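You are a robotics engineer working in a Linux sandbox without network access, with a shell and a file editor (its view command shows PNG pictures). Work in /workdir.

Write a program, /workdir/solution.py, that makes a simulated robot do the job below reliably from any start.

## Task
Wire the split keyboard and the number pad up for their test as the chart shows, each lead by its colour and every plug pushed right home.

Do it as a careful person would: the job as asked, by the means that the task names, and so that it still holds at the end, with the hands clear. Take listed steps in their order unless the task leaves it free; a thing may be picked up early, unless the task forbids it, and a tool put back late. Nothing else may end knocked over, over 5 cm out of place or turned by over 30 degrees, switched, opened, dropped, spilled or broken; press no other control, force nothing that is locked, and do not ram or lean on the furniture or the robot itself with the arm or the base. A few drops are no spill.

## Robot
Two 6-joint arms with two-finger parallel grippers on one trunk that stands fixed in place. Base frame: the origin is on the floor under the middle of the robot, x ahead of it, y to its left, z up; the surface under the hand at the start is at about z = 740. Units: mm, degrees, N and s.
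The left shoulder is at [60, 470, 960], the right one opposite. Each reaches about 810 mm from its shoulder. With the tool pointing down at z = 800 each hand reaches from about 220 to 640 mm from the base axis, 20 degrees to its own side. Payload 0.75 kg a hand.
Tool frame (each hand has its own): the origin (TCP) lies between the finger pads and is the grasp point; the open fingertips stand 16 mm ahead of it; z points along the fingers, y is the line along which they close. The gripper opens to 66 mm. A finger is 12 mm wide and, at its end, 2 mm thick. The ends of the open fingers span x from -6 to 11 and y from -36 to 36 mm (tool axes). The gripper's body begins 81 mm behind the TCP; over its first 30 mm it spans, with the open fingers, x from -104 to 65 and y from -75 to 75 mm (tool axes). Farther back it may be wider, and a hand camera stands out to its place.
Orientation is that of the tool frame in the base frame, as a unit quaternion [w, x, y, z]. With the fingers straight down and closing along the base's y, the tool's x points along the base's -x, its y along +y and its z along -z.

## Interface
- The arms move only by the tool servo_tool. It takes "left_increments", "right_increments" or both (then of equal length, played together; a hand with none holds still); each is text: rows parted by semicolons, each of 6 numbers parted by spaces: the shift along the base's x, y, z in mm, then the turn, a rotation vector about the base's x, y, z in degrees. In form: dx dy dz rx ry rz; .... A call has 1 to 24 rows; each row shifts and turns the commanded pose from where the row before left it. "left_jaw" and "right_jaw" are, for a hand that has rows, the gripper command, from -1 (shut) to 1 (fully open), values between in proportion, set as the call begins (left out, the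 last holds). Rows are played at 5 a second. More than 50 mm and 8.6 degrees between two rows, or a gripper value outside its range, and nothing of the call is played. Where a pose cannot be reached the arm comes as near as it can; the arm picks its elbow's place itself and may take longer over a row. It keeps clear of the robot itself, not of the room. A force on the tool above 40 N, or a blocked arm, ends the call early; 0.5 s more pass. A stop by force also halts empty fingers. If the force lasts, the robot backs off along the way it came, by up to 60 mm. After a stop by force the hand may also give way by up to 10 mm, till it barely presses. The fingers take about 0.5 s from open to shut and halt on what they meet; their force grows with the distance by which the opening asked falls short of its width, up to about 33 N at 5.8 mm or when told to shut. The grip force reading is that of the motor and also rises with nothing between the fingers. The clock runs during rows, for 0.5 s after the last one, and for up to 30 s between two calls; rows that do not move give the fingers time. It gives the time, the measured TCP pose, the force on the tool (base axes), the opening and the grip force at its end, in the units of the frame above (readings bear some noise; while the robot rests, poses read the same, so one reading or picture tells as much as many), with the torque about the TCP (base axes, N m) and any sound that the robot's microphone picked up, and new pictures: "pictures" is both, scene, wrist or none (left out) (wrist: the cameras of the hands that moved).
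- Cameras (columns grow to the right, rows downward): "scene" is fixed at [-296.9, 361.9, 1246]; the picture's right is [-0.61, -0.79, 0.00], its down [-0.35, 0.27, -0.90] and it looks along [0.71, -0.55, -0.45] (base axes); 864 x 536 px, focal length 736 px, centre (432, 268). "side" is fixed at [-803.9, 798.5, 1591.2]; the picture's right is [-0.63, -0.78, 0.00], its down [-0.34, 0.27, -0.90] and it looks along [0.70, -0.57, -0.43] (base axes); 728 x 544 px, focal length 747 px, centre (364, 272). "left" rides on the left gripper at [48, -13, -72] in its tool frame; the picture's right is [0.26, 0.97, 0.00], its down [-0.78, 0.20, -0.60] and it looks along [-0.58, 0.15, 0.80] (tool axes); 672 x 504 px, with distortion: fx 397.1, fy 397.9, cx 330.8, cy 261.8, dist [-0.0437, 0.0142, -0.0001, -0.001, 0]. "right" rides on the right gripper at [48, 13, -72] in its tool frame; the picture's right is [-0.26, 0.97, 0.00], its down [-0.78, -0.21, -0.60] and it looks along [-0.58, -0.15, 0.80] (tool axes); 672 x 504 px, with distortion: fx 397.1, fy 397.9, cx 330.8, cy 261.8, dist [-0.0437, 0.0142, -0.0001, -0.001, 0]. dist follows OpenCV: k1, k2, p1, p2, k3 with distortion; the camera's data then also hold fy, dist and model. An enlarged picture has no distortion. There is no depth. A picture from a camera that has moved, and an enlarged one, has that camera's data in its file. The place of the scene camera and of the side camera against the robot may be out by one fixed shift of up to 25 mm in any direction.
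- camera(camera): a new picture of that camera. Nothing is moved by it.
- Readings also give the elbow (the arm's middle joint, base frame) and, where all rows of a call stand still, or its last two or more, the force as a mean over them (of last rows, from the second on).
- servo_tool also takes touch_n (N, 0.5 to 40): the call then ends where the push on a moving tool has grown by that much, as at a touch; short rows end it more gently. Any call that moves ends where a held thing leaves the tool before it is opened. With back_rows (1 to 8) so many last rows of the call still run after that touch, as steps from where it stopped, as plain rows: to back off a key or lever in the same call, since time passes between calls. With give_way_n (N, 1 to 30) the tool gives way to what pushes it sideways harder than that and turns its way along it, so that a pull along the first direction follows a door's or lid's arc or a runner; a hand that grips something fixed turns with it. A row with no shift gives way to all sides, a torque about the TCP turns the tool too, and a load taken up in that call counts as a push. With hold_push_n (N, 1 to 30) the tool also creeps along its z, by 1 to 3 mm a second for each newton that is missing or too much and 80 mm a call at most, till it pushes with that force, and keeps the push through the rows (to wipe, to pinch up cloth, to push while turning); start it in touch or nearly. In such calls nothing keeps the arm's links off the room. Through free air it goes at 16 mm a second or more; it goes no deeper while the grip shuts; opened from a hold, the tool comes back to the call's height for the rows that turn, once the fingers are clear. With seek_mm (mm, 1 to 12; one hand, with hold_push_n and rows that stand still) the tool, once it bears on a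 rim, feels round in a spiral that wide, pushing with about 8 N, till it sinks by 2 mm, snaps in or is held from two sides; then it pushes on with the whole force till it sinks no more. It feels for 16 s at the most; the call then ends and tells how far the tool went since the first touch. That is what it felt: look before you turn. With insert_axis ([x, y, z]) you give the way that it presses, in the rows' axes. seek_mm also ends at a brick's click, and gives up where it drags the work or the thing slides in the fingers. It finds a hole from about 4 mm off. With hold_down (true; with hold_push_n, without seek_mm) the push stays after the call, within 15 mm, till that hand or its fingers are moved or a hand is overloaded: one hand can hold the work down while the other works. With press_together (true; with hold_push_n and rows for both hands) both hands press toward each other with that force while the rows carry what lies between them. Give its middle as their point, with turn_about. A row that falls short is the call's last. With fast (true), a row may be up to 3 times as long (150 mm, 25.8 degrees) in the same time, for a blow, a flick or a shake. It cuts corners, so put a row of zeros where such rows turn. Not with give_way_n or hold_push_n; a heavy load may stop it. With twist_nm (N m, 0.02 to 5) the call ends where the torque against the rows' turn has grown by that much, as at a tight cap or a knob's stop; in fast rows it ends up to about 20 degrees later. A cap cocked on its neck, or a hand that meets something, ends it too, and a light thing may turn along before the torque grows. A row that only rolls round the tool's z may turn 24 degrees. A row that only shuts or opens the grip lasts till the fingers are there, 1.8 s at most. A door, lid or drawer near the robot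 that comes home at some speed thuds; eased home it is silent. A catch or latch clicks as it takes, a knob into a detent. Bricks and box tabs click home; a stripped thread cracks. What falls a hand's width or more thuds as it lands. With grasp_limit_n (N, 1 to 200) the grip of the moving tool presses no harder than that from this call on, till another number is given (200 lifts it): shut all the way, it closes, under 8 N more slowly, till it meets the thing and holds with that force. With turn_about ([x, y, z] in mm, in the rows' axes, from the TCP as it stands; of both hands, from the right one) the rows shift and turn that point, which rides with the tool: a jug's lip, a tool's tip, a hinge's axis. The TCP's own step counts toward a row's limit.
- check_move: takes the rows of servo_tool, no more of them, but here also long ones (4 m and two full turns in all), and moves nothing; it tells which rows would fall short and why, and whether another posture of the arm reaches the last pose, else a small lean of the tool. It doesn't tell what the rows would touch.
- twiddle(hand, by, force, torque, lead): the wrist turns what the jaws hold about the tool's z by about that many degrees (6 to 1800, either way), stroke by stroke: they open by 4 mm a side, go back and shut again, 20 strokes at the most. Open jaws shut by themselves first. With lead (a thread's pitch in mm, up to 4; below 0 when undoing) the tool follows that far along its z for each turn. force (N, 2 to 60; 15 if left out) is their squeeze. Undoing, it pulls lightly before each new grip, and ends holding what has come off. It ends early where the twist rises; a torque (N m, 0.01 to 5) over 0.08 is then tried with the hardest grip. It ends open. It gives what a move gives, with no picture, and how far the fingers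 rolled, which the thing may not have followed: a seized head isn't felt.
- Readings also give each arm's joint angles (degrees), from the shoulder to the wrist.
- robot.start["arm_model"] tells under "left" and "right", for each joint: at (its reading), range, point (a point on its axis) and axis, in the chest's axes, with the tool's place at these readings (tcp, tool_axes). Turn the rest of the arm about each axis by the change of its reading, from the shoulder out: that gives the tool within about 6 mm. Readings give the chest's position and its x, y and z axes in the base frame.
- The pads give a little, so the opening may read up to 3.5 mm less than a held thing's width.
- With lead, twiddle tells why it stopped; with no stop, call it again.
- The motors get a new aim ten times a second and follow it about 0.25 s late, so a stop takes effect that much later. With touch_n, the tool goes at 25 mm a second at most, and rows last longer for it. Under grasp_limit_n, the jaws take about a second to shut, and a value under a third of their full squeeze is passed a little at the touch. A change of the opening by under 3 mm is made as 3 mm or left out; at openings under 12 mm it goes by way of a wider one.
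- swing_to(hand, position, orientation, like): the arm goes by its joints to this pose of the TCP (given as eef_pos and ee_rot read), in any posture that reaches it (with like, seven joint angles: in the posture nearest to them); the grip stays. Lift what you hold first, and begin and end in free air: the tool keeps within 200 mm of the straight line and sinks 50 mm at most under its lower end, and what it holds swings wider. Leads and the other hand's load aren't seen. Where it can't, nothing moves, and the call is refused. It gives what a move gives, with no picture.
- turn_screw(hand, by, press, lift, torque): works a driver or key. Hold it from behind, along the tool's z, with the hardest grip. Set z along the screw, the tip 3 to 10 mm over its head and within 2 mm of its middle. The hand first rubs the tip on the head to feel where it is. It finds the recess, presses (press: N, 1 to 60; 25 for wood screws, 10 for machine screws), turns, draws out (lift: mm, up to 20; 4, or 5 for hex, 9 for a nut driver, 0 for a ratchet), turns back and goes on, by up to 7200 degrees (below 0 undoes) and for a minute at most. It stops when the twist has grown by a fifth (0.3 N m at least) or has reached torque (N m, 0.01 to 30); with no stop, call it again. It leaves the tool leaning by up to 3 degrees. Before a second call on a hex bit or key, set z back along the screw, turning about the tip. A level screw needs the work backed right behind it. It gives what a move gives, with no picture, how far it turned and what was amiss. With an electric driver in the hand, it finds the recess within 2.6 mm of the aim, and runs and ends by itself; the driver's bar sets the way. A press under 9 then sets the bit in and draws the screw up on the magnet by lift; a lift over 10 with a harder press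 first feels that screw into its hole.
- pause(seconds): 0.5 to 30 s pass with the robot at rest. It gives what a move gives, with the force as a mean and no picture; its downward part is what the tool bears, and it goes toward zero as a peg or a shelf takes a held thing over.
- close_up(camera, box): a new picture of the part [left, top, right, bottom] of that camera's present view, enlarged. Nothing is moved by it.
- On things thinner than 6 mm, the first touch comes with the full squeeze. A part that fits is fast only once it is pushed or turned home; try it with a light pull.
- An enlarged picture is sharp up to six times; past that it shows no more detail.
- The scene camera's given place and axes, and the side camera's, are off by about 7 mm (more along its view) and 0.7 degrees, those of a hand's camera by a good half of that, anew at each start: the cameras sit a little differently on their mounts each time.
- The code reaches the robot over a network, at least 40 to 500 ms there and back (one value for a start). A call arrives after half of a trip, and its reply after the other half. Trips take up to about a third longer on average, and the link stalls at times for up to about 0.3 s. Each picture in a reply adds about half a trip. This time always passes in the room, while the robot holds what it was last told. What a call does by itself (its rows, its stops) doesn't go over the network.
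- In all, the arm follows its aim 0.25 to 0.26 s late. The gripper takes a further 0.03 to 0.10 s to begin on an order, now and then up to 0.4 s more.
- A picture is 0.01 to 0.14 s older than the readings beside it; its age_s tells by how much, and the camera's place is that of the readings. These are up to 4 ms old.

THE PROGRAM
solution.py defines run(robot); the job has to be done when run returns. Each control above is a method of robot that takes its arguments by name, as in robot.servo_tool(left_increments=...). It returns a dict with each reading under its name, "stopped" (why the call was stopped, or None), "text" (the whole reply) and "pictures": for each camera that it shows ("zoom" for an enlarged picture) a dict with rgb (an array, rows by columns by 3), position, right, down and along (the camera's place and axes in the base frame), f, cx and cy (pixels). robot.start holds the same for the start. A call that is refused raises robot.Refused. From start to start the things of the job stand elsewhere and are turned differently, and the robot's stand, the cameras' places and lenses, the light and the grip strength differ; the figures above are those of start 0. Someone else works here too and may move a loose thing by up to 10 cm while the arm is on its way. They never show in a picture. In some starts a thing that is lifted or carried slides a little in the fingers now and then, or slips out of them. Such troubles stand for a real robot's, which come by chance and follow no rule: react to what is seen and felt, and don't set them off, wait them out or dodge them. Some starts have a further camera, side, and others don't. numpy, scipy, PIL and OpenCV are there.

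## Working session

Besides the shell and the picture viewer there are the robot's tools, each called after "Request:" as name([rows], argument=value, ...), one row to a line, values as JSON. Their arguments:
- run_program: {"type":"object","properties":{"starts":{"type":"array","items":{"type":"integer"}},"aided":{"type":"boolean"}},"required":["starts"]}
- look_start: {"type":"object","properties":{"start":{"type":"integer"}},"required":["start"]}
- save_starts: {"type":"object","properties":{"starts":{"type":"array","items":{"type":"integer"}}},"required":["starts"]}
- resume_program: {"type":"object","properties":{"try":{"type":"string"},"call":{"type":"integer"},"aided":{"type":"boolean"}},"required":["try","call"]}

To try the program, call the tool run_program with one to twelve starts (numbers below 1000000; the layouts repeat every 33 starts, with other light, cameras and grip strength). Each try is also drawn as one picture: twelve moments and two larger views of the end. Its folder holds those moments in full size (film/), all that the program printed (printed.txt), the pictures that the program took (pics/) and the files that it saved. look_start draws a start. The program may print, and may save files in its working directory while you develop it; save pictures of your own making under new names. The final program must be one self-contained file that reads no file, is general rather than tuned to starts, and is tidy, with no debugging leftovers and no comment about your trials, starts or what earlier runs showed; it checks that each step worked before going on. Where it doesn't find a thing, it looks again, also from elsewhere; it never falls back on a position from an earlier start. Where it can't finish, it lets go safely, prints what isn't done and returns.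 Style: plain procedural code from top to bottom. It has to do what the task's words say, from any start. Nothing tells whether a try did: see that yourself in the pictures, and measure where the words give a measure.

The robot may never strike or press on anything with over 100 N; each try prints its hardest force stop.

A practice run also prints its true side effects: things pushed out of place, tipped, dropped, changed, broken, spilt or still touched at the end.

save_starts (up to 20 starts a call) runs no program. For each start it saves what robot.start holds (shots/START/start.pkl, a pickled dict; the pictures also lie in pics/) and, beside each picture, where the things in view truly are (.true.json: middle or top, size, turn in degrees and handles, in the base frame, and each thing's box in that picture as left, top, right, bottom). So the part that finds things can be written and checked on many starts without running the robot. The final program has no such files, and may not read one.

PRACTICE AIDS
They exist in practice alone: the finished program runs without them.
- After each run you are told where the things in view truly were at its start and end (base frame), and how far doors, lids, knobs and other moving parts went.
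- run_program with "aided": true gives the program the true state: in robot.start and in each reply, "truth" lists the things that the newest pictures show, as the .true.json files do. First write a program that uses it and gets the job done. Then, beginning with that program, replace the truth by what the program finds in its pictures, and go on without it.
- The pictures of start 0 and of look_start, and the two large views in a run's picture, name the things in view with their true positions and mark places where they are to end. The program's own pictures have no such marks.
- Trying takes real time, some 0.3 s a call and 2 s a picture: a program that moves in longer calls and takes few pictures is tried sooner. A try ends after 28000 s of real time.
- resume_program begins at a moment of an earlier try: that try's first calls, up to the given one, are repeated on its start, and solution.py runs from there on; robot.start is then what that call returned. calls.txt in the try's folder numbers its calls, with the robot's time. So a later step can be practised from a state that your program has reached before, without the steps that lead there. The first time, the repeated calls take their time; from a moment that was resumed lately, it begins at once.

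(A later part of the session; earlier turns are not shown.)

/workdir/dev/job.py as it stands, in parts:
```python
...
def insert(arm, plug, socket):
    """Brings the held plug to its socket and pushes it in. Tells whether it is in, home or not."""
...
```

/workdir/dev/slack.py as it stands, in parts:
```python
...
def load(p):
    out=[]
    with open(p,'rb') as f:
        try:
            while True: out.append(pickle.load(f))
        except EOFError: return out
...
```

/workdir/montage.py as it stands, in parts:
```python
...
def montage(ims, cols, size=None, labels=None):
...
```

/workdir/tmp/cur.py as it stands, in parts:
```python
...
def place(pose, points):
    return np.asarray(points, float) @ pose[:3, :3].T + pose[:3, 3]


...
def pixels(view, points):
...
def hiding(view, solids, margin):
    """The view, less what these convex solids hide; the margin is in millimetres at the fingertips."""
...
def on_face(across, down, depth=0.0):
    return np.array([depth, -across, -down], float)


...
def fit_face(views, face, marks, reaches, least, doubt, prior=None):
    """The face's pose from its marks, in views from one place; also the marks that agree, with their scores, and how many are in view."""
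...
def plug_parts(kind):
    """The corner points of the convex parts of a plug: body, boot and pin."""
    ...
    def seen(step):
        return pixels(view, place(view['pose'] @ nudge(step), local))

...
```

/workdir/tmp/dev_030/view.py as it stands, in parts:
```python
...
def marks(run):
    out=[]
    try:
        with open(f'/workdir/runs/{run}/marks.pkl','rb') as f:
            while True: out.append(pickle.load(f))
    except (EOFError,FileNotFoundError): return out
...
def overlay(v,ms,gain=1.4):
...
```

```bash
cd /workdir; awk '/CHECKPOINT 575/,/CHECKPOINT 964/' runs/040_start207/out.txt | sed -E 's/np\.(float64|int32)//g; s/array//g; s/  +/ /g' | cut -c1-150 | sed -n 18,36p; grep -n "^def see_both" -A22 dev/job.py; ls runs/040_start207/v | sed -n '1,400p' | grep png | awk -F. '$1>575 && $1<640' | tr '\n' ' '; cat dev/view.py
```

```text
 #588 l 5 at [459.02 286.05 824.39] aim [ 2.55 -14.02 3.63] F [-0. 1. -5.] w 9.40 t731/1050
 #589 l 9 at [460.66 429.67 825.68] aim [ 3.28 -7.1 -2.45] F [ 9. -3. -4.] w 9.40 t734/1054
DRAW [459.02 286.05 824.39] [460.66 429.67 825.68] 437.21
held [-11.92 -0.08 18.03 0.21 19.35 -0.53] 0.91
 #591 l 17 at [492.99 191.88 799.77] aim [ 3.64 -8.54 -4.39] F [-8. 7. 3.] w 9.40 t738/1062
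carried [-0.67 -0.42 -1.88]
 #592 l 3 at [505.64 190.55 790.97] aim [ 4.02 -6.82 -5.41] F [-6. 3. 2.] w 9.40 t739/1064
held [-11.88 0.07 17.97 0.48 19.37 -0.02] 0.88
face [ 0. -0. 0. -0. 0. -0.] 1 0 0.05 T[605.0, 224.0, 785.0]/89.0/1
 #595 l 3 at [507.79 194.69 792.98] aim [ 2.47 -6.01 5.46] F [ 8. -7. -5.] w 9.40 t740/1068
held [-11.9 0.07 18. 0.44 19.28 -0.06] 0.85
face [ 0. -0. 0. -0. 0. -0.] 0 0 0.05 T[605.0, 224.0, 785.0]/89.0/1
 #598 l 3 at [505.71 190.71 788.63] aim [ 1.96 -11.72 -4.34] F [-6. 6. 3.] w 9.40 t742/1072
held [-11.91 0.07 17.99 0.52 19.31 -0.09] 0.86
face [ 0. -0. 0. -0. 0. -0.] 1 0 0.05 T[605.0, 224.0, 785.0]/89.0/1
 #601 l 6 at [464.75 190.01 825.83] aim [-1.03 -8.36 3.52] F [ 8. -6. -4.] w 9.40 t744/1077
 #602 l 19 at [428.53 284.84 772.59] aim [ -4.01 -5.54 -13.28] F [ 2. -2. 3.] w 9.40 t748/1085
 #603 l 5 at [430.96 282.3 767.6 ] aim [ 0.82 -8.68 -10.43] F [-7. 4. 3.] w 9.40 t750/1087
 #604 l 5 at [428.86 284.07 762.6 ] aim [ -2.89 -5.51 -12.81] F [ 1. -2. 2.] w 9.40 t752/1089
42:def see_both(arm, plug, socket, doubt):
43-    """Holds the plug before its socket and fits both anew, the face within a doubt of its depth. Tells whether both were seen."""
44-    for aside in (0, 4, -4):
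45-        go(arm, hand_for(plug, socket, stand_for(arm) + (0, aside, 0)), stride=10)
46-        view = see_held(arm, plug)
47-        if view is None or is_covered(plug['cover']):
48-            return False
49-        parts = [place(view['hand'] @ plug['held'], part) for part in plug_parts(plug['kind'])]
50-        views = [hiding(each, parts, 0.3) for each in (view, look(arm))]
51-        face, found, shown = fit_face(views, socket['face'], socket['patches'], (6, 3, 1.5, 1), 0.7,
52-                                      np.r_[doubt, 4, 4, np.radians([0.3] * 3)])
53-        for v in views: jot(v, 'face', pose=face, centres=[m['centre'] for m, _ in found])  # DEV
54-        say('face', six(face, socket['face']), shown, len(found), ''.join(m['name'][0] for m, _ in found), max([norm(m[2]) for m in D['misses']]), true(socket['device']))  # DEV
55-        if len(found) > 2 or shows_mouth(socket, found):
56-            socket['face'] = face
57-            return True
58-    return False
59-
60-
61-def touch_face(arm, plug, socket):
62-    """Touches the face with the pin, beside the mouth, and corrects its depth along the camera's line of sight."""
63-    sight = mouth_of(socket)[:3, 3] - (arm['pose'] @ arm['mount'])[:3, 3]
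64-    beside = np.array([0, np.sign(stand_for(arm)[1]) * (8 + MOUTHS[plug['kind']][1] / 2), 0])
0577.png 0578.png 0580.png 0581.png 0583.png 0590.png 0593.png 0594.png 0596.png 0597.png 0599.png 0600.png 0612.png 0622.png 0623.png 0625.png 0626.png 0628.png 0634.png 0637.png 0638.png """view.py RUN n1,n2,.. [cols] [w] : pictures with overlays"""
import sys,pickle; sys.path.insert(0,'/workdir/dev'); sys.path.insert(0,'/workdir')
from job import *
from montage import montage
def load(run,n):
    import os
    while not os.path.exists(f'/workdir/runs/{run}/v/{n:04d}.pkl'): n+=1
    m=pickle.load(open(f'/workdir/runs/{run}/v/{n:04d}.pkl','rb')); rgb=cv2.imread(f'/workdir/runs/{run}/v/{n:04d}.png')[:,:,::-1].copy()
    rgb=rgb.astype(np.float32); m.update(rgb=rgb,soft=cv2.GaussianBlur(rgb,(0,0),1.0),grey=rgb.mean(2),clear=np.ones(rgb.shape[:2],np.float32))
    return hiding(m,[place(m['hand'],f) for f in both_fingers(FINGER,m['width'])],0.4)
def marks(run):
    out=[]
    try:
        with open(f'/workdir/runs/{run}/marks.pkl','rb') as f:
            while True: out.append(pickle.load(f))
    except (EOFError,FileNotFoundError): return out
def line(im,pts,c,closed=True): cv2.polylines(im,[np.int32(np.reshape(pts,(-1,2))*16)],closed,c,1,cv2.LINE_AA,4)
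def overlay(v,ms,gain=1.4):
    im=np.clip(v['rgb'][:,:,::-1]*gain,0,255).astype(np.uint8).copy()
    for n,tag,d in ms:
        if n!=v['n']: continue
        if tag=='plug':
            for part in plug_parts(d['kind']): line(im,cv2.convexHull(pixels(v,place(d['pose'],part)).astype(np.float32)),(0,255,0))
            if d.get('hidden'):
                for f in both_fingers(FINGER,v['width']): line(im,cv2.convexHull(pixels(v,place(v['hand'],f)).astype(np.float32)),(255,128,0))
        if tag=='face':
            cs=d.get('centres',[])
            for c in d.get('shown',[]): cv2.circle(im,tuple(np.int32(pixels(v,place(d['pose'],c)))),6,(0,0,255),1)
            for c in cs: cv2.circle(im,tuple(np.int32(pixels(v,place(d['pose'],c)))),3,(0,255,255),-1)
        if tag=='points':
            for c in d['points']: cv2.circle(im,tuple(np.int32(pixels(v,c))),3,(255,0,255),-1)
    return im[::-1,::-1]
if __name__=='__main__':
    ims=[];lab=[];rest=[]
    for a in sys.argv[1:]:
        if ':' not in a: rest.append(a); continue
        run,ns=a.split(':'); run=run.replace('_','_start'); ms=marks(run)
        for n in ns.split(','):
            v=load(run,int(n.rstrip('p'))); ims.append(overlay(v,[] if n.endswith('p') else ms)); lab.append(a.split(':')[0]+' '+str(v['n']))
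    cols=int(rest[0]) if rest else 3; w=int(rest[1]) if len(rest)>1 else 500
    cv2.imwrite('/workdir/tmp/m.png',montage(ims,cols,(w,w*3//4),lab))
```

```bash
cd /workdir; python dev/view.py 040_207:577,578,593,594,596,599 3 560
```

```text
(no output)
```

View /workdir/tmp/m.png

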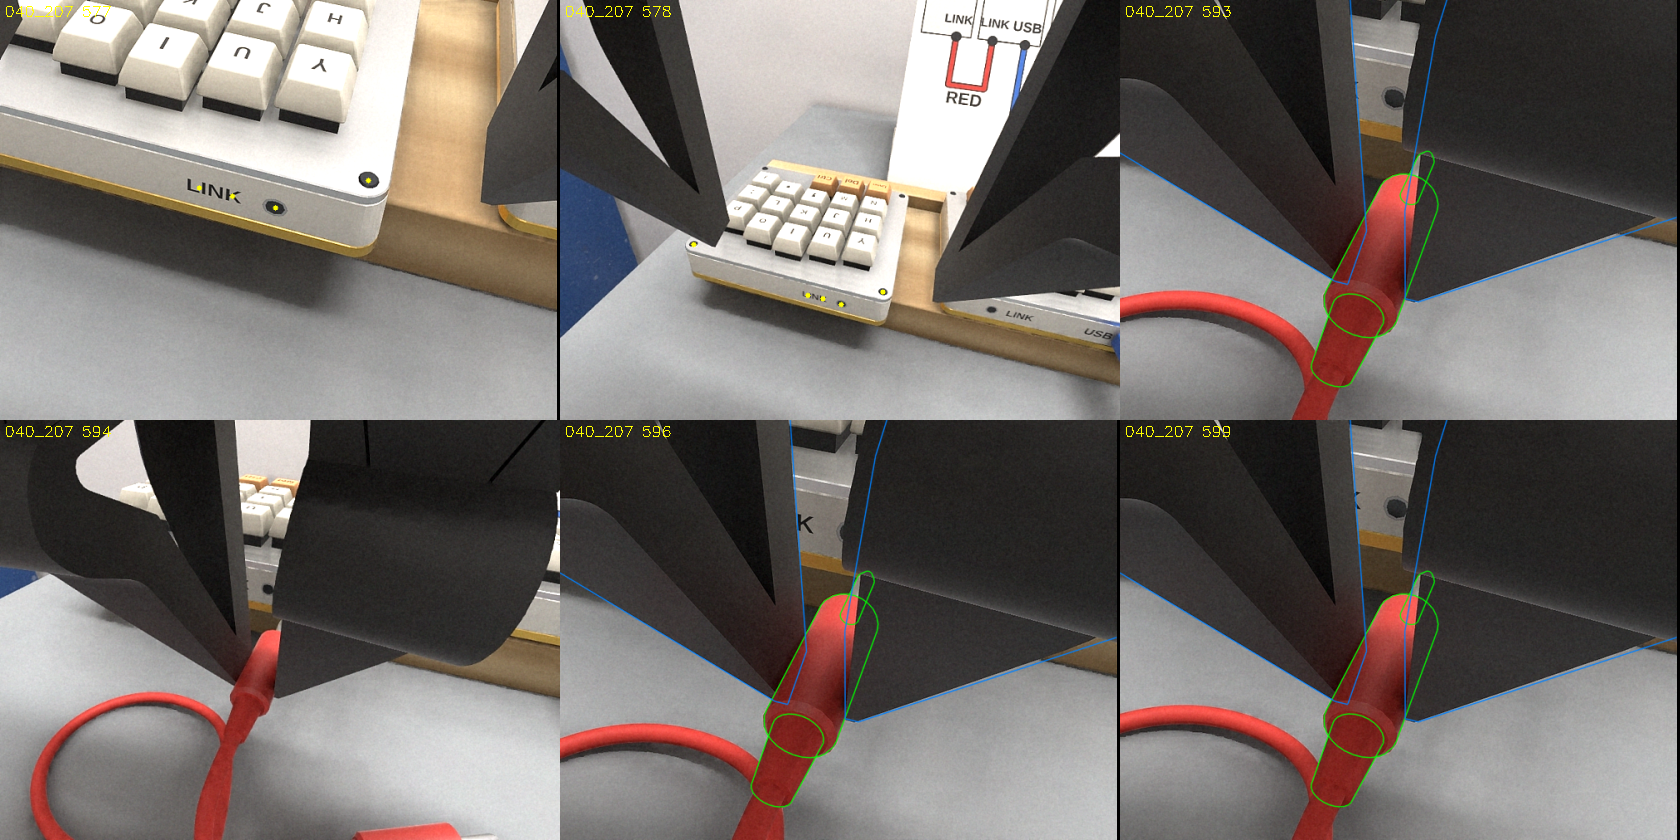

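```bash
cd /workdir; grep -h -i "^mount" runs/040_start207/out.txt | cut -c1-200; cat > /tmp/s1.py <<'EOF'
import glob,re,pickle,sys,numpy as np
sys.path.insert(0,'/workdir/dev')
from job import *
for d in sorted(glob.glob('/workdir/runs/0[34][069]_*')):
    cps=sorted(glob.glob(d+'/cp_*'))
    if not cps: continue
    try: job,_=pickle.load(open(cps[0],'rb'))
    except Exception as e: continue
    col=None; out={}
    for l in open(d+'/out.txt'):
        if l.startswith('CHECKPOINT'): col=' '.join(l.split()[2:4])
        if l.startswith('face ['):
            m=re.match(r'face \[.*?\] (\d+) (\d+) (\w*)',l)
            ok=int(m[2])>2 or 'm' in m[3]
            out.setdefault(col,[]).append('.' if ok else 'X')
    bad={k:''.join(v) for k,v in out.items() if 'X' in v}
    print(d[-12:], [np.round(job['arms'][s]['mount'][:3,3]).astype(int).tolist() for s in ('left','right')], bad)
EOF
python /tmp/s1.py
```

```text
mount left [-5.52  2.1   0.12 -0.19 -0.01  0.02] 0.97
mount right [ 3.36  2.78 -7.14 -0.01 -0.13  0.26] 0.98
s/030_start0 [[47, -11, -71], [45, 16, -70]] {}
/030_start10 [[46, -14, -71], [43, 12, -74]] {}
/030_start13 [[47, -10, -71], [43, 14, -66]] {}
/030_start18 [[50, -16, -76], [48, 12, -78]] {}
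/030_start20 [[51, -14, -77], [48, 15, -76]] {}
/030_start22 [[53, -15, -81], [46, 12, -72]] {}
/030_start23 [[47, -18, -79], [48, 15, -73]] {'red right': '.XX.'}
/030_start24 [[46, -9, -69], [54, 14, -80]] {}
/030_start25 [[44, -12, -73], [46, 12, -69]] {}
s/030_start5 [[53, -17, -75], [51, 14, -69]] {}
s/030_start7 [[46, -12, -71], [50, 14, -77]] {}
s/030_start9 [[54, -12, -77], [49, 15, -80]] {}
036_start136 [[47, -13, -68], [55, 10, -76]] {}
036_start138 [[52, -7, -71], [48, 16, -74]] {}
036_start141 [[49, -10, -76], [50, 15, -76]] {'yellow number': '.X.'}
036_start144 [[46, -8, -75], [45, 13, -66]] {}
036_start145 [[50, -17, -82], [54, 16, -79]] {}
036_start147 [[43, -13, -66], [43, 9, -73]] {}
036_start149 [[52, -12, -71], [51, 13, -73]] {}
036_start156 [[52, -13, -76], [46, 11, -66]] {'white microphone': '...XXX..'}
036_start157 [[52, -16, -73], [50, 14, -72]] {}
036_start158 [[43, -12, -67], [44, 11, -69]] {}
036_start162 [[43, -14, -64], [45, 12, -75]] {}
/036_start41 [[46, -14, -76], [49, 9, -72]] {}
039_start165 [[45, -12, -76], [49, 16, -70]] {}
039_start166 [[45, -14, -68], [45, 17, -78]] {'yellow number': 'XX.XX.'}
039_start167 [[54, -11, -73], [43, 15, -68]] {}
039_start170 [[49, -13, -68], [46, 10, -70]] {}
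039_start172 [[46, -13, -77], [50, 20, -77]] {'black supply': 'X.X.', 'white microphone': 'X..'}
039_start175 [[47, -9, -79], [52, 13, -77]] {}
039_start177 [[41, -10, -67], [55, 13, -77]] {}
039_start183 [[48, -12, -73], [45, 13, -70]] {}
039_start185 [[51, -15, -71], [45, 10, -74]] {'white microphone': '.X.'}
039_start187 [[50, -14, -72], [47, 15, -72]] {}
039_start188 [[52, -15, -71], [46, 8, -73]] {}
039_start192 [[41, -12, -72], [46, 11, -74]] {}
040_start201 [[43, -11, -69], [55, 14, -77]] {}
040_start202 [[44, -15, -71], [44, 14, -70]] {}
040_start204 [[52, -17, -72], [48, 14, -81]] {'blue left': '.X.'}
040_start206 [[47, -12, -74], [46, 11, -70]] {}
040_start207 [[45, -18, -73], [49, 16, -80]] {'blue left': '.X.', 'red right': 'XXXXXXXX.XXXXX.XX.', 'red left': 'XXXXXXXXXXXXXX.XXXXXXXXXXXXXX.XX.'}
040_start208 [[47, -11, -67], [50, 17, -82]] {'yellow number': '.XX.'}
040_start210 [[45, -12, -67], [47, 12, -71]] {}
040_start211 [[43, -10, -74], [45, 13, -68]] {}
040_start212 [[53, -19, -79], [45, 11, -73]] {}
040_start213 [[46, -14, -70], [51, 13, -78]] {}
040_start215 [[44, -12, -73], [44, 12, -68]] {}
040_start217 [[49, -16, -84], [45, 14, -74]] {}
```

```bash
cd /workdir; cat > /tmp/s2.py <<'EOF'
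import glob,re,pickle,sys,numpy as np,os
sys.path.insert(0,'/workdir/dev')
os.chdir('/tmp')
from view import *
def narrowed(p, cut):
    return {**p,'look':p['look'][:,cut:-cut]} if p['name']=='mouth' and cut else p
for run in sys.argv[1:]:
    run=run.replace('_','_start'); d='/workdir/runs/'+run
    ms=marks(run); cps=sorted(glob.glob(d+'/cp_*'))
    held={n:x for n,t,x in ms if t=='plug'}
    faces=[(n,x) for n,t,x in ms if t=='face']
    for (n,x),(n2,x2) in zip(faces,faces[1:]):
        if n2!=n+1 or n not in held or n2 in held: continue
        v=load(run,n)
        if v['width']>20: continue
        cp=[c for c in cps if int(os.path.basename(c)[3:7])<n][-1]
        job,_=pickle.load(open(cp,'rb')); name=os.path.basename(cp)[8:-4]
        s=[s for s in job['sockets'] if (s['colour']+' '+s['device']).replace(' ','_')==name][0]
        parts=[place(held[n]['pose'],p) for p in plug_parts(held[n]['kind'])]
        views=[hiding(e,parts,0.3) for e in (v,load(run,n2))]
        row=[];base=None
        for cut in (0,5,7,9):
            face,found,shown=fit_face(views,x['pose'],[narrowed(p,cut) for p in s['patches']],(6,3,1.5,1),0.7,np.r_[3,4,4,np.radians([.3]*3)])
            m=place(face,on_face(s['across'],0)); base=m if base is None else base
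            sc=[sc for k,sc in found if k['name']=='mouth']
            row.append('%d/%d %s %s'%(len(found),shown,'%.2f'%sc[0] if sc else '----',np.round(m-base,1)[1:]))
        print(run[-3:],n,name[:12].ljust(12),' | '.join(r.ljust(22) for r in row))
EOF
python /tmp/s2.py 040_207 2>&1 | tail -75
```

```text
207 156 black_tester 12/12 0.99 [0. 0.]     | 12/12 0.99 [0. 0.]     | 12/12 0.99 [-0. -0.]   | 12/12 0.99 [-0. -0.]  
207 161 black_tester 12/12 0.99 [0. 0.]     | 12/12 0.99 [ 0. -0.]   | 12/12 0.99 [-0. -0.]   | 12/12 0.99 [-0. -0.]  
207 217 black_supply 4/4 0.99 [0. 0.]       | 4/4 0.99 [ 0. -0.]     | 4/4 0.99 [-0. -0.]     | 4/4 0.99 [-0. -0.]    
207 222 black_supply 3/3 0.98 [0. 0.]       | 3/3 0.99 [0. 0.]       | 3/3 0.99 [ 0. -0.]     | 3/3 0.99 [-0. -0.]    
207 257 white_microp 6/6 0.99 [0. 0.]       | 6/6 0.99 [0. 0.]       | 6/6 0.98 [0. 0.]       | 6/6 0.98 [-0.  0.]    
207 262 white_microp 4/5 0.98 [0. 0.]       | 4/5 0.98 [ 0. -0.]     | 4/5 0.98 [ 0. -0.]     | 4/5 0.98 [ 0. -0.]    
207 300 white_tester 5/5 0.99 [0. 0.]       | 5/5 0.99 [-0.  0.]     | 5/5 0.98 [-0.  0.]     | 5/5 0.98 [ 0. -0.]    
207 305 white_tester 5/5 0.99 [0. 0.]       | 5/5 0.99 [-0. -0.]     | 5/5 0.99 [ 0. -0.]     | 5/5 0.99 [ 0. -0.]    
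207 369 yellow_teste 8/10 0.99 [0. 0.]      | 8/10 0.99 [-0. -0.]    | 8/10 0.99 [0. 0.]      | 8/10 0.99 [0. 0.]     
207 374 yellow_teste 9/11 0.99 [0. 0.]      | 9/11 0.98 [-0. -0.]    | 9/11 0.98 [-0. -0.]    | 9/11 0.98 [-0. -0.]   
207 434 yellow_numbe 1/1 0.97 [0. 0.]       | 1/1 0.97 [0. 0.]       | 1/1 0.97 [0. 0.]       | 1/1 0.97 [0. 0.]      
207 439 yellow_numbe 1/1 0.98 [0. 0.]       | 1/1 0.97 [0. 0.]       | 1/1 0.98 [0. 0.]       | 1/1 0.98 [0. 0.]      
207 496 blue_tester  7/7 0.99 [0. 0.]       | 7/7 0.99 [-0.  0.]     | 7/7 0.99 [-0.  0.]     | 7/7 0.99 [0. 0.]      
207 501 blue_tester  7/8 0.99 [0. 0.]       | 7/8 0.99 [-0.  0.]     | 7/8 0.99 [-0.  0.]     | 7/8 0.99 [ 0. -0.]    
207 541 blue_left_ha 1/1 0.99 [0. 0.]       | 1/1 0.99 [0. 0.]       | 1/1 0.99 [-0.  0.]     | 1/1 0.99 [-0.  0.]    
207 546 blue_left_ha 0/0 ---- [0. 0.]       | 1/1 0.94 [0.1 0. ]     | 1/1 0.97 [0.1 0. ]     | 1/1 0.98 [0.1 0. ]    
207 549 blue_left_ha 1/1 0.99 [0. 0.]       | 1/1 0.99 [-0.  0.]     | 1/1 0.99 [-0.  0.]     | 1/1 0.99 [-0.  0.]    
207 593 red_right_ha 0/1 ---- [0. 0.]       | 0/1 ---- [0. 0.]       | 1/1 0.76 [0.7 1.6]     | 1/1 0.85 [0.3 1.5]    
207 596 red_right_ha 0/0 ---- [0. 0.]       | 0/0 ---- [0. 0.]       | 0/0 ---- [0. 0.]       | 0/0 ---- [0. 0.]      
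207 599 red_right_ha 0/1 ---- [0. 0.]       | 0/1 ---- [0. 0.]       | 1/1 0.71 [0.8 1.9]     | 1/1 0.78 [0.5 1.8]    
207 637 red_right_ha 0/0 ---- [0. 0.]       | 0/0 ---- [0. 0.]       | 0/1 ---- [0. 0.]       | 0/1 ---- [0. 0.]      
207 640 red_right_ha 1/1 ---- [0. 0.]       | 1/1 ---- [0. 0.]       | 1/1 ---- [0. 0.]       | 1/1 ---- [0. 0.]      
207 643 red_right_ha 0/1 ---- [0. 0.]       | 1/1 0.86 [-0.1  1.1]   | 1/1 0.92 [-0.2  1.1]   | 1/1 0.98 [-0.2  1.1]  
207 681 red_right_ha 0/1 ---- [0. 0.]       | 0/1 ---- [0. 0.]       | 0/1 ---- [0. 0.]       | 0/1 ---- [0. 0.]      
207 684 red_right_ha 1/1 ---- [0. 0.]       | 1/1 ---- [0. 0.]       | 1/1 ---- [0. 0.]       | 1/1 ---- [0. 0.]      
207 687 red_right_ha 1/1 0.98 [0. 0.]       | 1/1 0.99 [-0.  0.]     | 1/1 0.99 [-0.  0.]     | 1/1 0.99 [0. 0.]      
207 692 red_right_ha 0/1 ---- [0. 0.]       | 0/1 ---- [0. 0.]       | 0/1 ---- [0. 0.]       | 0/1 ---- [0. 0.]      
207 695 red_right_ha 1/1 ---- [0. 0.]       | 1/1 ---- [0. 0.]       | 1/1 ---- [0. 0.]       | 1/1 ---- [0. 0.]      
207 698 red_right_ha 0/1 ---- [0. 0.]       | 0/1 ---- [0. 0.]       | 0/1 ---- [0. 0.]       | 0/1 ---- [0. 0.]      
207 738 red_right_ha 0/1 ---- [0. 0.]       | 0/1 ---- [0. 0.]       | 0/1 ---- [0. 0.]       | 0/1 ---- [0. 0.]      
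207 741 red_right_ha 0/1 ---- [0. 0.]       | 0/1 ---- [0. 0.]       | 0/1 ---- [0. 0.]       | 0/1 ---- [0. 0.]      
207 744 red_right_ha 1/1 0.72 [0. 0.]       | 1/1 0.91 [-0.6 -0.1]   | 1/1 0.96 [-0.7 -0.1]   | 1/1 0.98 [-0.7 -0.1]  
207 749 red_right_ha 0/1 ---- [0. 0.]       | 0/1 ---- [0. 0.]       | 0/1 ---- [0. 0.]       | 0/1 ---- [0. 0.]      
207 752 red_right_ha 0/1 ---- [0. 0.]       | 0/1 ---- [0. 0.]       | 0/1 ---- [0. 0.]       | 0/1 ---- [0. 0.]      
207 755 red_right_ha 1/1 0.78 [0. 0.]       | 1/1 0.78 [-0.1 -0. ]   | 1/1 0.77 [-0.1 -0. ]   | 1/1 0.76 [-0.2 -0. ]  
207 807 red_left_hal 0/1 ---- [0. 0.]       | 0/1 ---- [0. 0.]       | 0/1 ---- [0. 0.]       | 0/1 ---- [0. 0.]      
207 810 red_left_hal 0/2 ---- [0. 0.]       | 0/2 ---- [0. 0.]       | 0/2 ---- [0. 0.]       | 0/2 ---- [0. 0.]      
207 813 red_left_hal 0/2 ---- [0. 0.]       | 0/2 ---- [0. 0.]       | 0/2 ---- [0. 0.]       | 0/2 ---- [0. 0.]      
207 850 red_left_hal 0/1 ---- [0. 0.]       | 0/1 ---- [0. 0.]       | 0/1 ---- [0. 0.]       | 0/1 ---- [0. 0.]      
207 853 red_left_hal 0/1 ---- [0. 0.]       | 0/1 ---- [0. 0.]       | 0/1 ---- [0. 0.]       | 0/1 ---- [0. 0.]      
207 856 red_left_hal 0/1 ---- [0. 0.]       | 0/1 ---- [0. 0.]       | 1/1 0.75 [-0.   0.4]   | 1/1 0.84 [-0.2  0.4]  
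207 893 red_left_hal 0/1 ---- [0. 0.]       | 0/1 ---- [0. 0.]       | 0/1 ---- [0. 0.]       | 0/1 ---- [0. 0.]      
207 896 red_left_hal 0/2 ---- [0. 0.]       | 0/2 ---- [0. 0.]       | 0/2 ---- [0. 0.]       | 0/2 ---- [0. 0.]      
207 899 red_left_hal 0/1 ---- [0. 0.]       | 0/1 ---- [0. 0.]       | 0/1 ---- [0. 0.]       | 0/1 ---- [0. 0.]      
207 936 red_left_hal 0/1 ---- [0. 0.]       | 0/1 ---- [0. 0.]       | 0/1 ---- [0. 0.]       | 0/1 ---- [0. 0.]      
207 939 red_left_hal 0/1 ---- [0. 0.]       | 0/1 ---- [0. 0.]       | 0/1 ---- [0. 0.]       | 0/1 ---- [0. 0.]      
207 942 red_left_hal 0/2 ---- [0. 0.]       | 0/2 ---- [0. 0.]       | 1/1 0.75 [0.5 0.5]     | 1/1 0.84 [0.  0.5]    
207 1049 red_left_hal 0/2 ---- [0. 0.]       | 0/2 ---- [0. 0.]       | 0/2 ---- [0. 0.]       | 0/2 ---- [0. 0.]      
207 1052 red_left_hal 0/2 ---- [0. 0.]       | 0/2 ---- [0. 0.]       | 0/2 ---- [0. 0.]       | 0/2 ---- [0. 0.]      
207 1055 red_left_hal 1/1 0.78 [0. 0.]       | 1/1 0.96 [-0.2  0. ]   | 1/1 0.99 [-0.3  0. ]   | 1/1 0.99 [-0.3  0. ]  
207 1060 red_left_hal 0/1 ---- [0. 0.]       | 0/3 ---- [0. 0.]       | 0/3 ---- [0. 0.]       | 0/3 ---- [0. 0.]      
207 1063 red_left_hal 0/2 ---- [0. 0.]       | 0/2 ---- [0. 0.]       | 0/2 ---- [0. 0.]       | 0/2 ---- [0. 0.]      
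207 1066 red_left_hal 0/2 ---- [0. 0.]       | 0/2 ---- [0. 0.]       | 0/2 ---- [0. 0.]       | 0/2 ---- [0. 0.]      
207 1103 red_left_hal 0/2 ---- [0. 0.]       | 0/2 ---- [0. 0.]       | 0/2 ---- [0. 0.]       | 0/2 ---- [0. 0.]      
207 1106 red_left_hal 0/1 ---- [0. 0.]       | 0/1 ---- [0. 0.]       | 0/1 ---- [0. 0.]       | 0/1 ---- [0. 0.]      
207 1109 red_left_hal 0/2 ---- [0. 0.]       | 0/2 ---- [0. 0.]       | 0/2 ---- [0. 0.]       | 1/1 0.78 [-0.1  0.9]  
207 1145 red_left_hal 0/1 ---- [0. 0.]       | 0/1 ---- [0. 0.]       | 0/1 ---- [0. 0.]       | 0/1 ---- [0. 0.]      
207 1148 red_left_hal 0/1 ---- [0. 0.]       | 0/1 ---- [0. 0.]       | 0/1 ---- [0. 0.]       | 0/1 ---- [0. 0.]      
207 1151 red_left_hal 0/1 ---- [0. 0.]       | 0/1 ---- [0. 0.]       | 0/1 ---- [0. 0.]       | 0/1 ---- [0. 0.]      
207 1187 red_left_hal 0/1 ---- [0. 0.]       | 0/1 ---- [0. 0.]       | 0/1 ---- [0. 0.]       | 0/1 ---- [0. 0.]      
207 1190 red_left_hal 0/1 ---- [0. 0.]       | 0/1 ---- [0. 0.]       | 0/1 ---- [0. 0.]       | 0/1 ---- [0. 0.]      
207 1193 red_left_hal 0/1 ---- [0. 0.]       | 1/1 0.80 [0.2 0.8]     | 1/1 0.87 [0.1 0.8]     | 1/1 0.96 [0.  0.8]    
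207 1282 red_left_hal 0/1 ---- [0. 0.]       | 1/1 0.83 [0.5 0.5]     | 1/1 0.92 [0.1 0.5]     | 1/1 0.99 [-0.   0.5]  
207 1285 red_left_hal 0/1 ---- [0. 0.]       | 0/2 ---- [0. 0.]       | 0/2 ---- [0. 0.]       | 0/2 ---- [0. 0.]      
207 1288 red_left_hal 1/1 0.99 [0. 0.]       | 1/1 0.99 [ 0. -0.]     | 1/1 0.99 [ 0. -0.]     | 1/1 0.99 [ 0. -0.]    
207 1293 red_left_hal 0/2 ---- [0. 0.]       | 0/2 ---- [0. 0.]       | 0/2 ---- [0. 0.]       | 0/2 ---- [0. 0.]      
207 1296 red_left_hal 0/1 ---- [0. 0.]       | 0/2 ---- [0. 0.]       | 0/2 ---- [0. 0.]       | 0/2 ---- [0. 0.]      
207 1299 red_left_hal 1/1 0.85 [0. 0.]       | 1/1 0.99 [-0.2  0. ]   | 1/1 0.99 [-0.2  0. ]   | 1/1 0.99 [-0.2  0. ]  
```

```bash
cd /workdir; python dev/view.py 040_207:807,810,813,681,684,687 3 560
```

```text
(no output)
```

View /workdir/tmp/m.png

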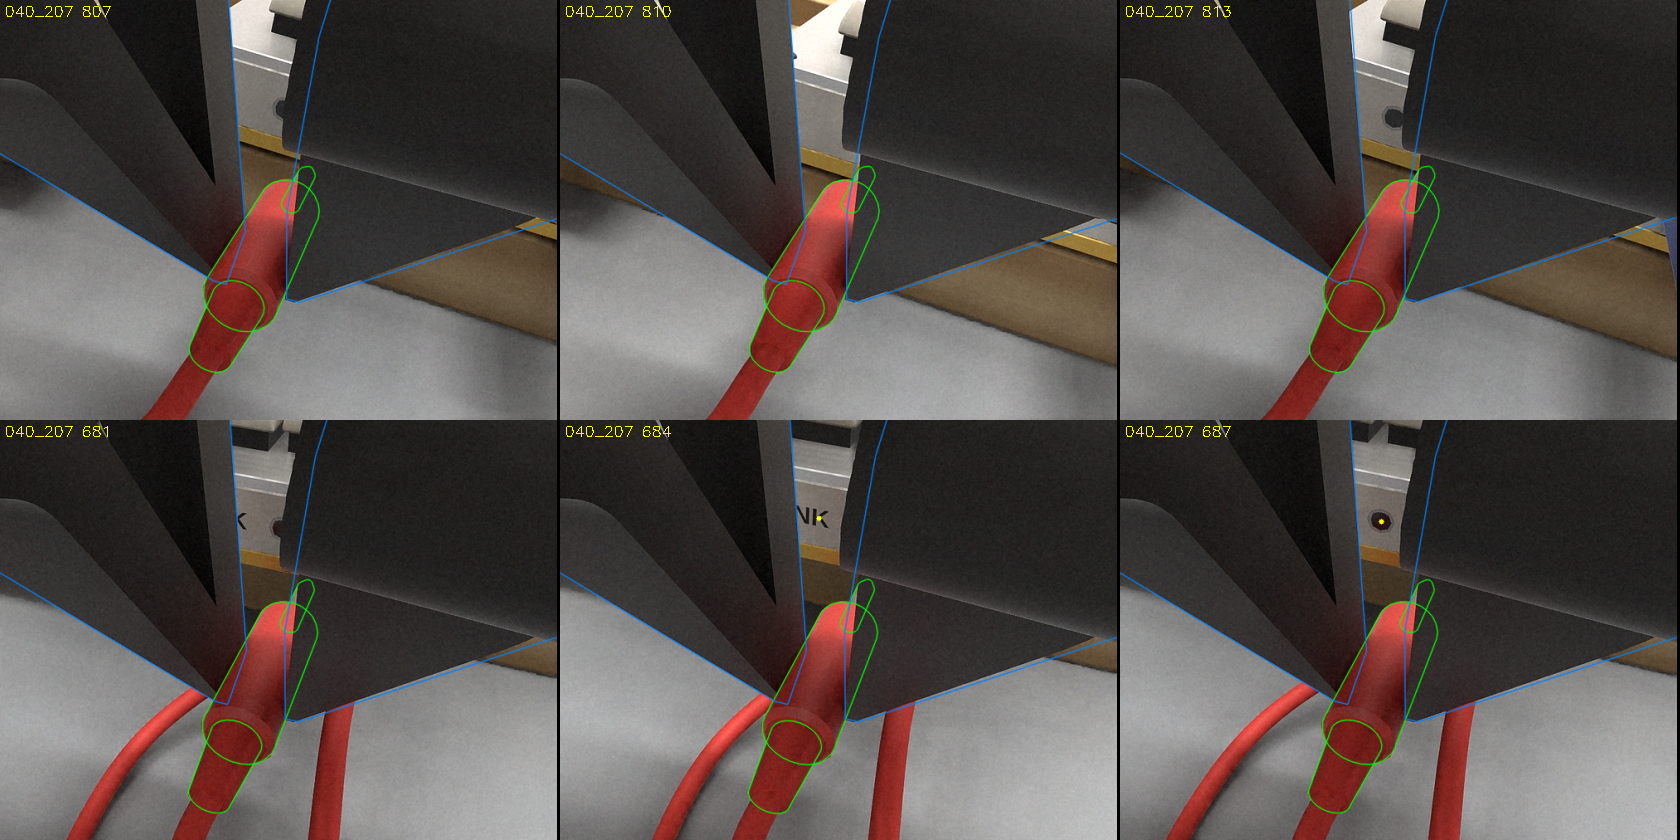

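```bash
cd /workdir; cat > /tmp/s3.py <<'EOF'
import glob,re,pickle,sys,numpy as np,os
sys.path.insert(0,'/workdir/dev')
os.chdir('/tmp')
from view import *
from scipy.optimize import least_squares
# collect held views; for each the inner edges of both fingers, row by row
rows=[]
for d in sorted(glob.glob('/workdir/runs/040_*')+glob.glob('/workdir/runs/039_*')):
    run=os.path.basename(d); ms=marks(run)
    held={n:x for n,t,x in ms if t=='plug'}
    faces=[(n,x) for n,t,x in ms if t=='face']
    got={}
    for (n,x),(n2,x2) in zip(faces,faces[1:]):
        if n2!=n+1 or n not in held or n2 in held: continue
        if 'small' not in held[n]['kind'] and 'narrow' not in held[n]['kind']: continue
        got[held[n]['kind']]=n
    for k,n in got.items():
        v=load(run,n)
        if v['width']<20: rows.append((run,n,v['side'],v['width'],np.round((inverse(v['hand'])@v['pose'])[:3,3],1)))
pickle.dump(rows,open('/tmp/rows.pkl','wb'))
for r in rows: print(*r)
EOF
python /tmp/s3.py | awk '{print}' | head -50
```

```text
(no output)
```

```bash
cd /workdir; sed -i "s/held={n:x for n,t,x in ms if t=='plug'}/held={n:x for n,t,x in ms if t=='plug'}; print(run,len(ms),len(held),file=sys.stderr)/" /tmp/s3.py; python /tmp/s3.py 2>&1 | head -60; ls runs/040_start207/v | head -3
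```

```text
039_start165 338 88
039_start166 388 102
039_start167 364 104
039_start170 331 97
039_start172 337 97
039_start175 339 94
039_start177 371 98
039_start183 324 90
039_start185 414 112
039_start187 345 95
039_start188 370 108
039_start192 341 92
040_start201 371 104
040_start202 341 94
040_start204 332 93
040_start206 335 94
040_start207 622 195
040_start208 335 96
040_start210 351 95
040_start211 335 94
040_start212 378 98
040_start213 337 90
040_start215 437 112
040_start217 328 94
0002.pkl
0002.png
0004.pkl
```

```bash
cd /workdir; cat > /tmp/s3.py <<'EOF'
import glob,re,pickle,sys,numpy as np,os
sys.path.insert(0,'/workdir/dev')
os.chdir('/tmp')
from view import *
rows=[]
for d in sorted(glob.glob('/workdir/runs/040_*')+glob.glob('/workdir/runs/039_*')):
    run=os.path.basename(d); ms=marks(run)
    held={n:x for n,t,x in ms if t=='plug'}
    faces=[(n,x) for n,t,x in ms if t=='face']
    for (n,x),(n2,x2) in zip(faces,faces[1:]):
        if n2!=n+1 or n not in held or n2 in held: continue
        v=pickle.load(open(d+'/v/%04d.pkl'%n,'rb'))
        if v['width']<20: rows.append((run,n,v['side'],v['width'],np.round((inverse(v['hand'])@v['pose'])[:3,3],1),held[n]['kind'],held[n]['pose'],x['pose']))
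pickle.dump(rows,open('/tmp/rows.pkl','wb'))
print(len(rows))
# picture: crops with model overlay for one small-jack view per run
ims=[];lab=[];seen=set()
for run,n,side,w,m,kind,_,_ in rows:
    if 'small' in kind and run not in seen:
        seen.add(run); v=load(run,n); im=overlay(v,marks(run),2.0)
        ims.append(im[0:260,200:460].copy()); lab.append('%s %s'%(run[-3:],np.round(m).astype(int).tolist()))
cv2.imwrite('/workdir/tmp/m.png',montage(ims,6,(280,280),lab))
EOF
python /tmp/s3.py
```

```text
556
```

View /workdir/tmp/m.png

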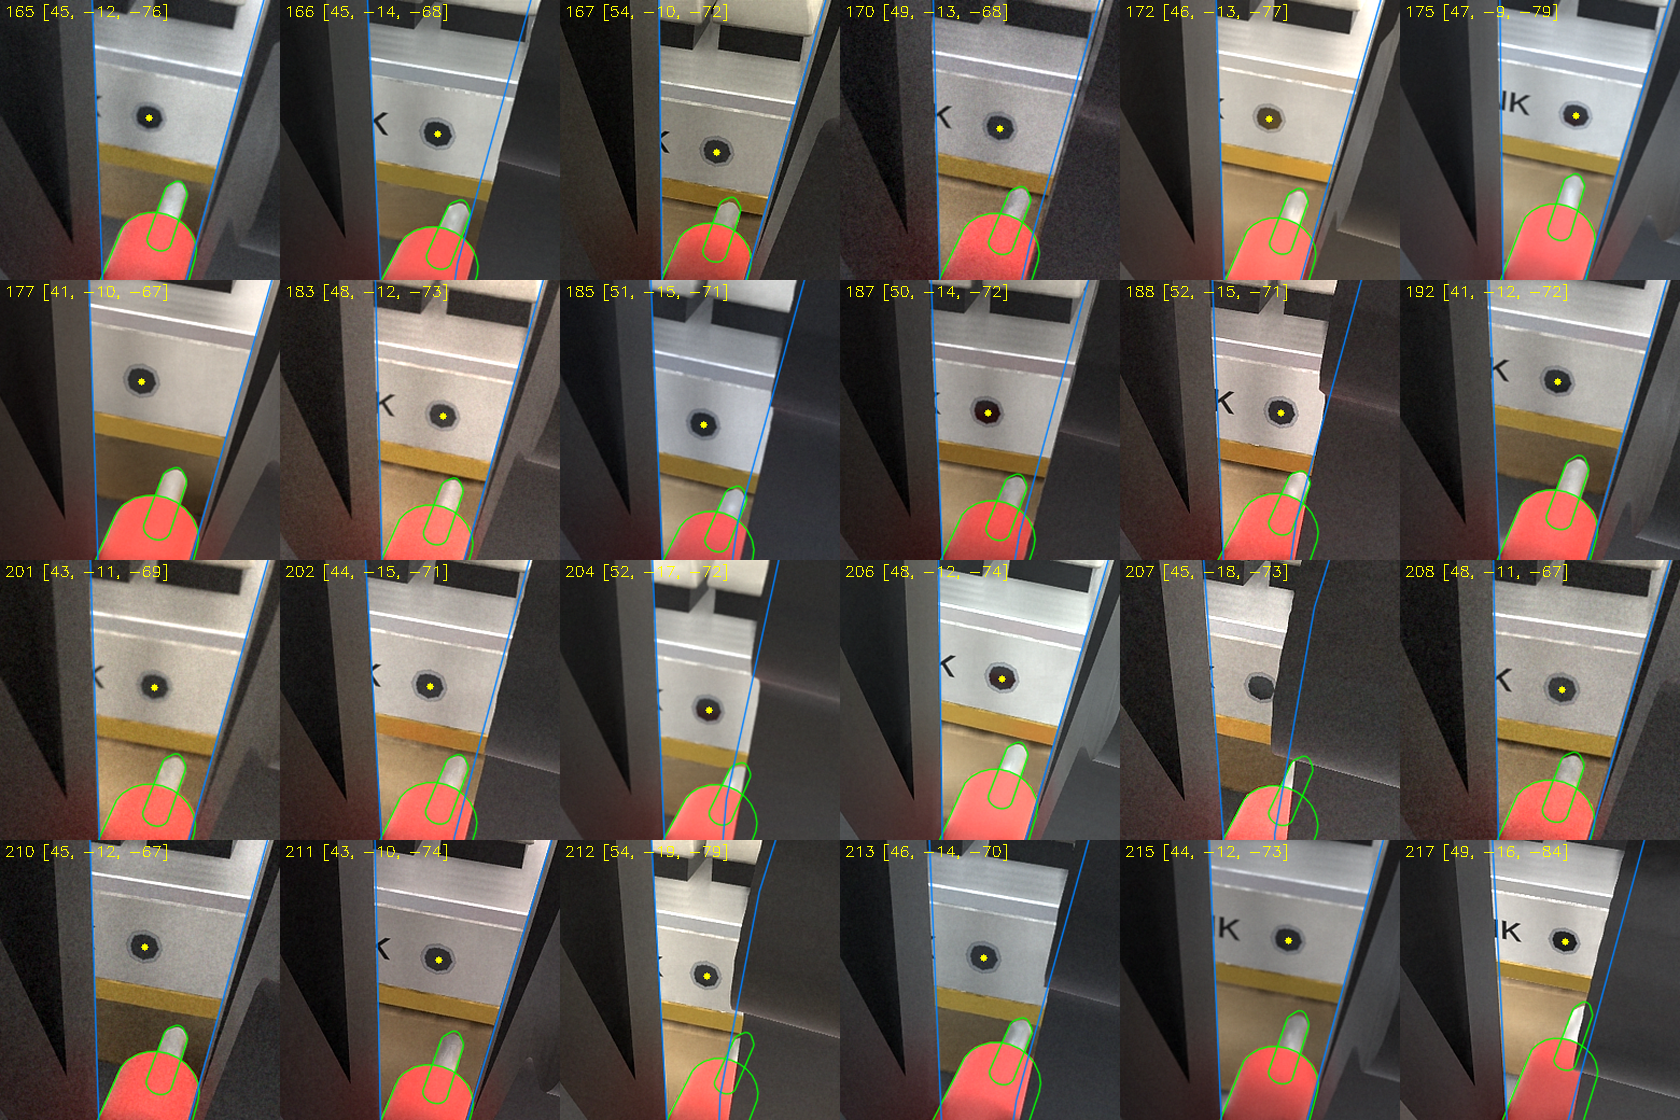

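```bash
cd /workdir; cat > /tmp/s4.py <<'EOF'
import glob,re,pickle,sys,numpy as np,os
sys.path.insert(0,'/workdir/dev')
os.chdir('/tmp')
from view import *
from scipy.optimize import least_squares
rows=pickle.load(open('/tmp/rows.pkl','rb'))
first={}
for r in rows:
    if 'small' in r[5]: first.setdefault(r[0][-3:],r)
corner={'188':(202,110),'204':(193,118),'207':(152,185),'212':(172,165),'213':(205,147),'217':(175,230),'166':(220,160),'185':(212,127)}
edge={'188':(208,42),'204':(196,60),'207':(174,32),'212':(194,28),'213':(228,30),'217':(218,12),'185':(221,58),'207b':(163,90),'217b':(196,120)}
def px(v,p):
    H,W=v['grey'].shape; return np.array([W-1-(200+p[0]*260/280),H-1-p[1]*260/280])
V={k:load(first[k][0],first[k][1]) for k in corner}
def proj(v,p): return pixels(v,place(v['hand'],np.array([p[0],-(p[1]+v['width']/2),p[2]])))
r=least_squares(lambda p:np.concatenate([proj(V[k],p)-px(V[k],c) for k,c in corner.items()]),[20,5,-40],loss='soft_l1')
print(r.x,np.round(r.fun.reshape(-1,2)))
def res(q):
    out=[]
    for k,c in edge.items():
        v=V[k[:3]]; a,b=proj(v,r.x),proj(v,[r.x[0]-10,q[0],q[1]]); d=(b-a)/norm(b-a); e=px(v,c)-a; out.append(d[0]*e[1]-d[1]*e[0])
    return np.r_[out,0.3*(q[1]-r.x[2])]
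q=least_squares(res,[r.x[1],r.x[2]]); print(r.x[0]-10,q.x,np.round(q.fun))
EOF
python /tmp/s4.py; grep -n "FINGER" dev/*.py | grep -v "^dev/[a-z][0-9]" | cut -c1-170
```

```text
[ 22.54   5.99 -43.04] [[-4. -5.]
 [ 7.  1.]
 [-6. -2.]
 [ 3. -1.]
 [-4. -2.]
 [-8.  1.]
 [ 9.  8.]
 [ 3.  7.]]
12.541488502196955 [  5.54 -56.42] [-9.  3. -4.  6.  1.  4.  3. -7. -2. -4.]
dev/fingers.py:7:FINGER = np.array([TOE, HEEL, (-2.1, 2.1, 15.7), (7.6, 2.1, 16), (-9, 1.9, -4), (11.9, 10.2, -4), (-9, 10, -4),
dev/fingers.py:18:    near, far = both_fingers(FINGER[[[4, 0], [0, 1], [3, 5]]], width)
dev/motion.py:217:    view = hiding(view, [place(view['hand'], finger) for finger in both_fingers(FINGER, arm['width'])], 0.4)
dev/table.py:187:    lowest = place(hand, np.vstack(both_fingers(FINGER[:4], grip['opening'])))[:, 2].min()
dev/table.py:199:    x, y, z = place(hand, np.vstack(both_fingers(FINGER, grip['opening']) + [GRIPPER, CAMERA])).T
dev/table.py:398:        tips = place(hand, np.vstack(both_fingers(FINGER[:4], 0)))
dev/view.py:10:    return hiding(m,[place(m['hand'],f) for f in both_fingers(FINGER,m['width'])],0.4)
dev/view.py:25:                for f in both_fingers(FINGER,v['width']): line(im,cv2.convexHull(pixels(v,place(v['hand'],f)).astype(np.float32)),(255,128,0))
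```

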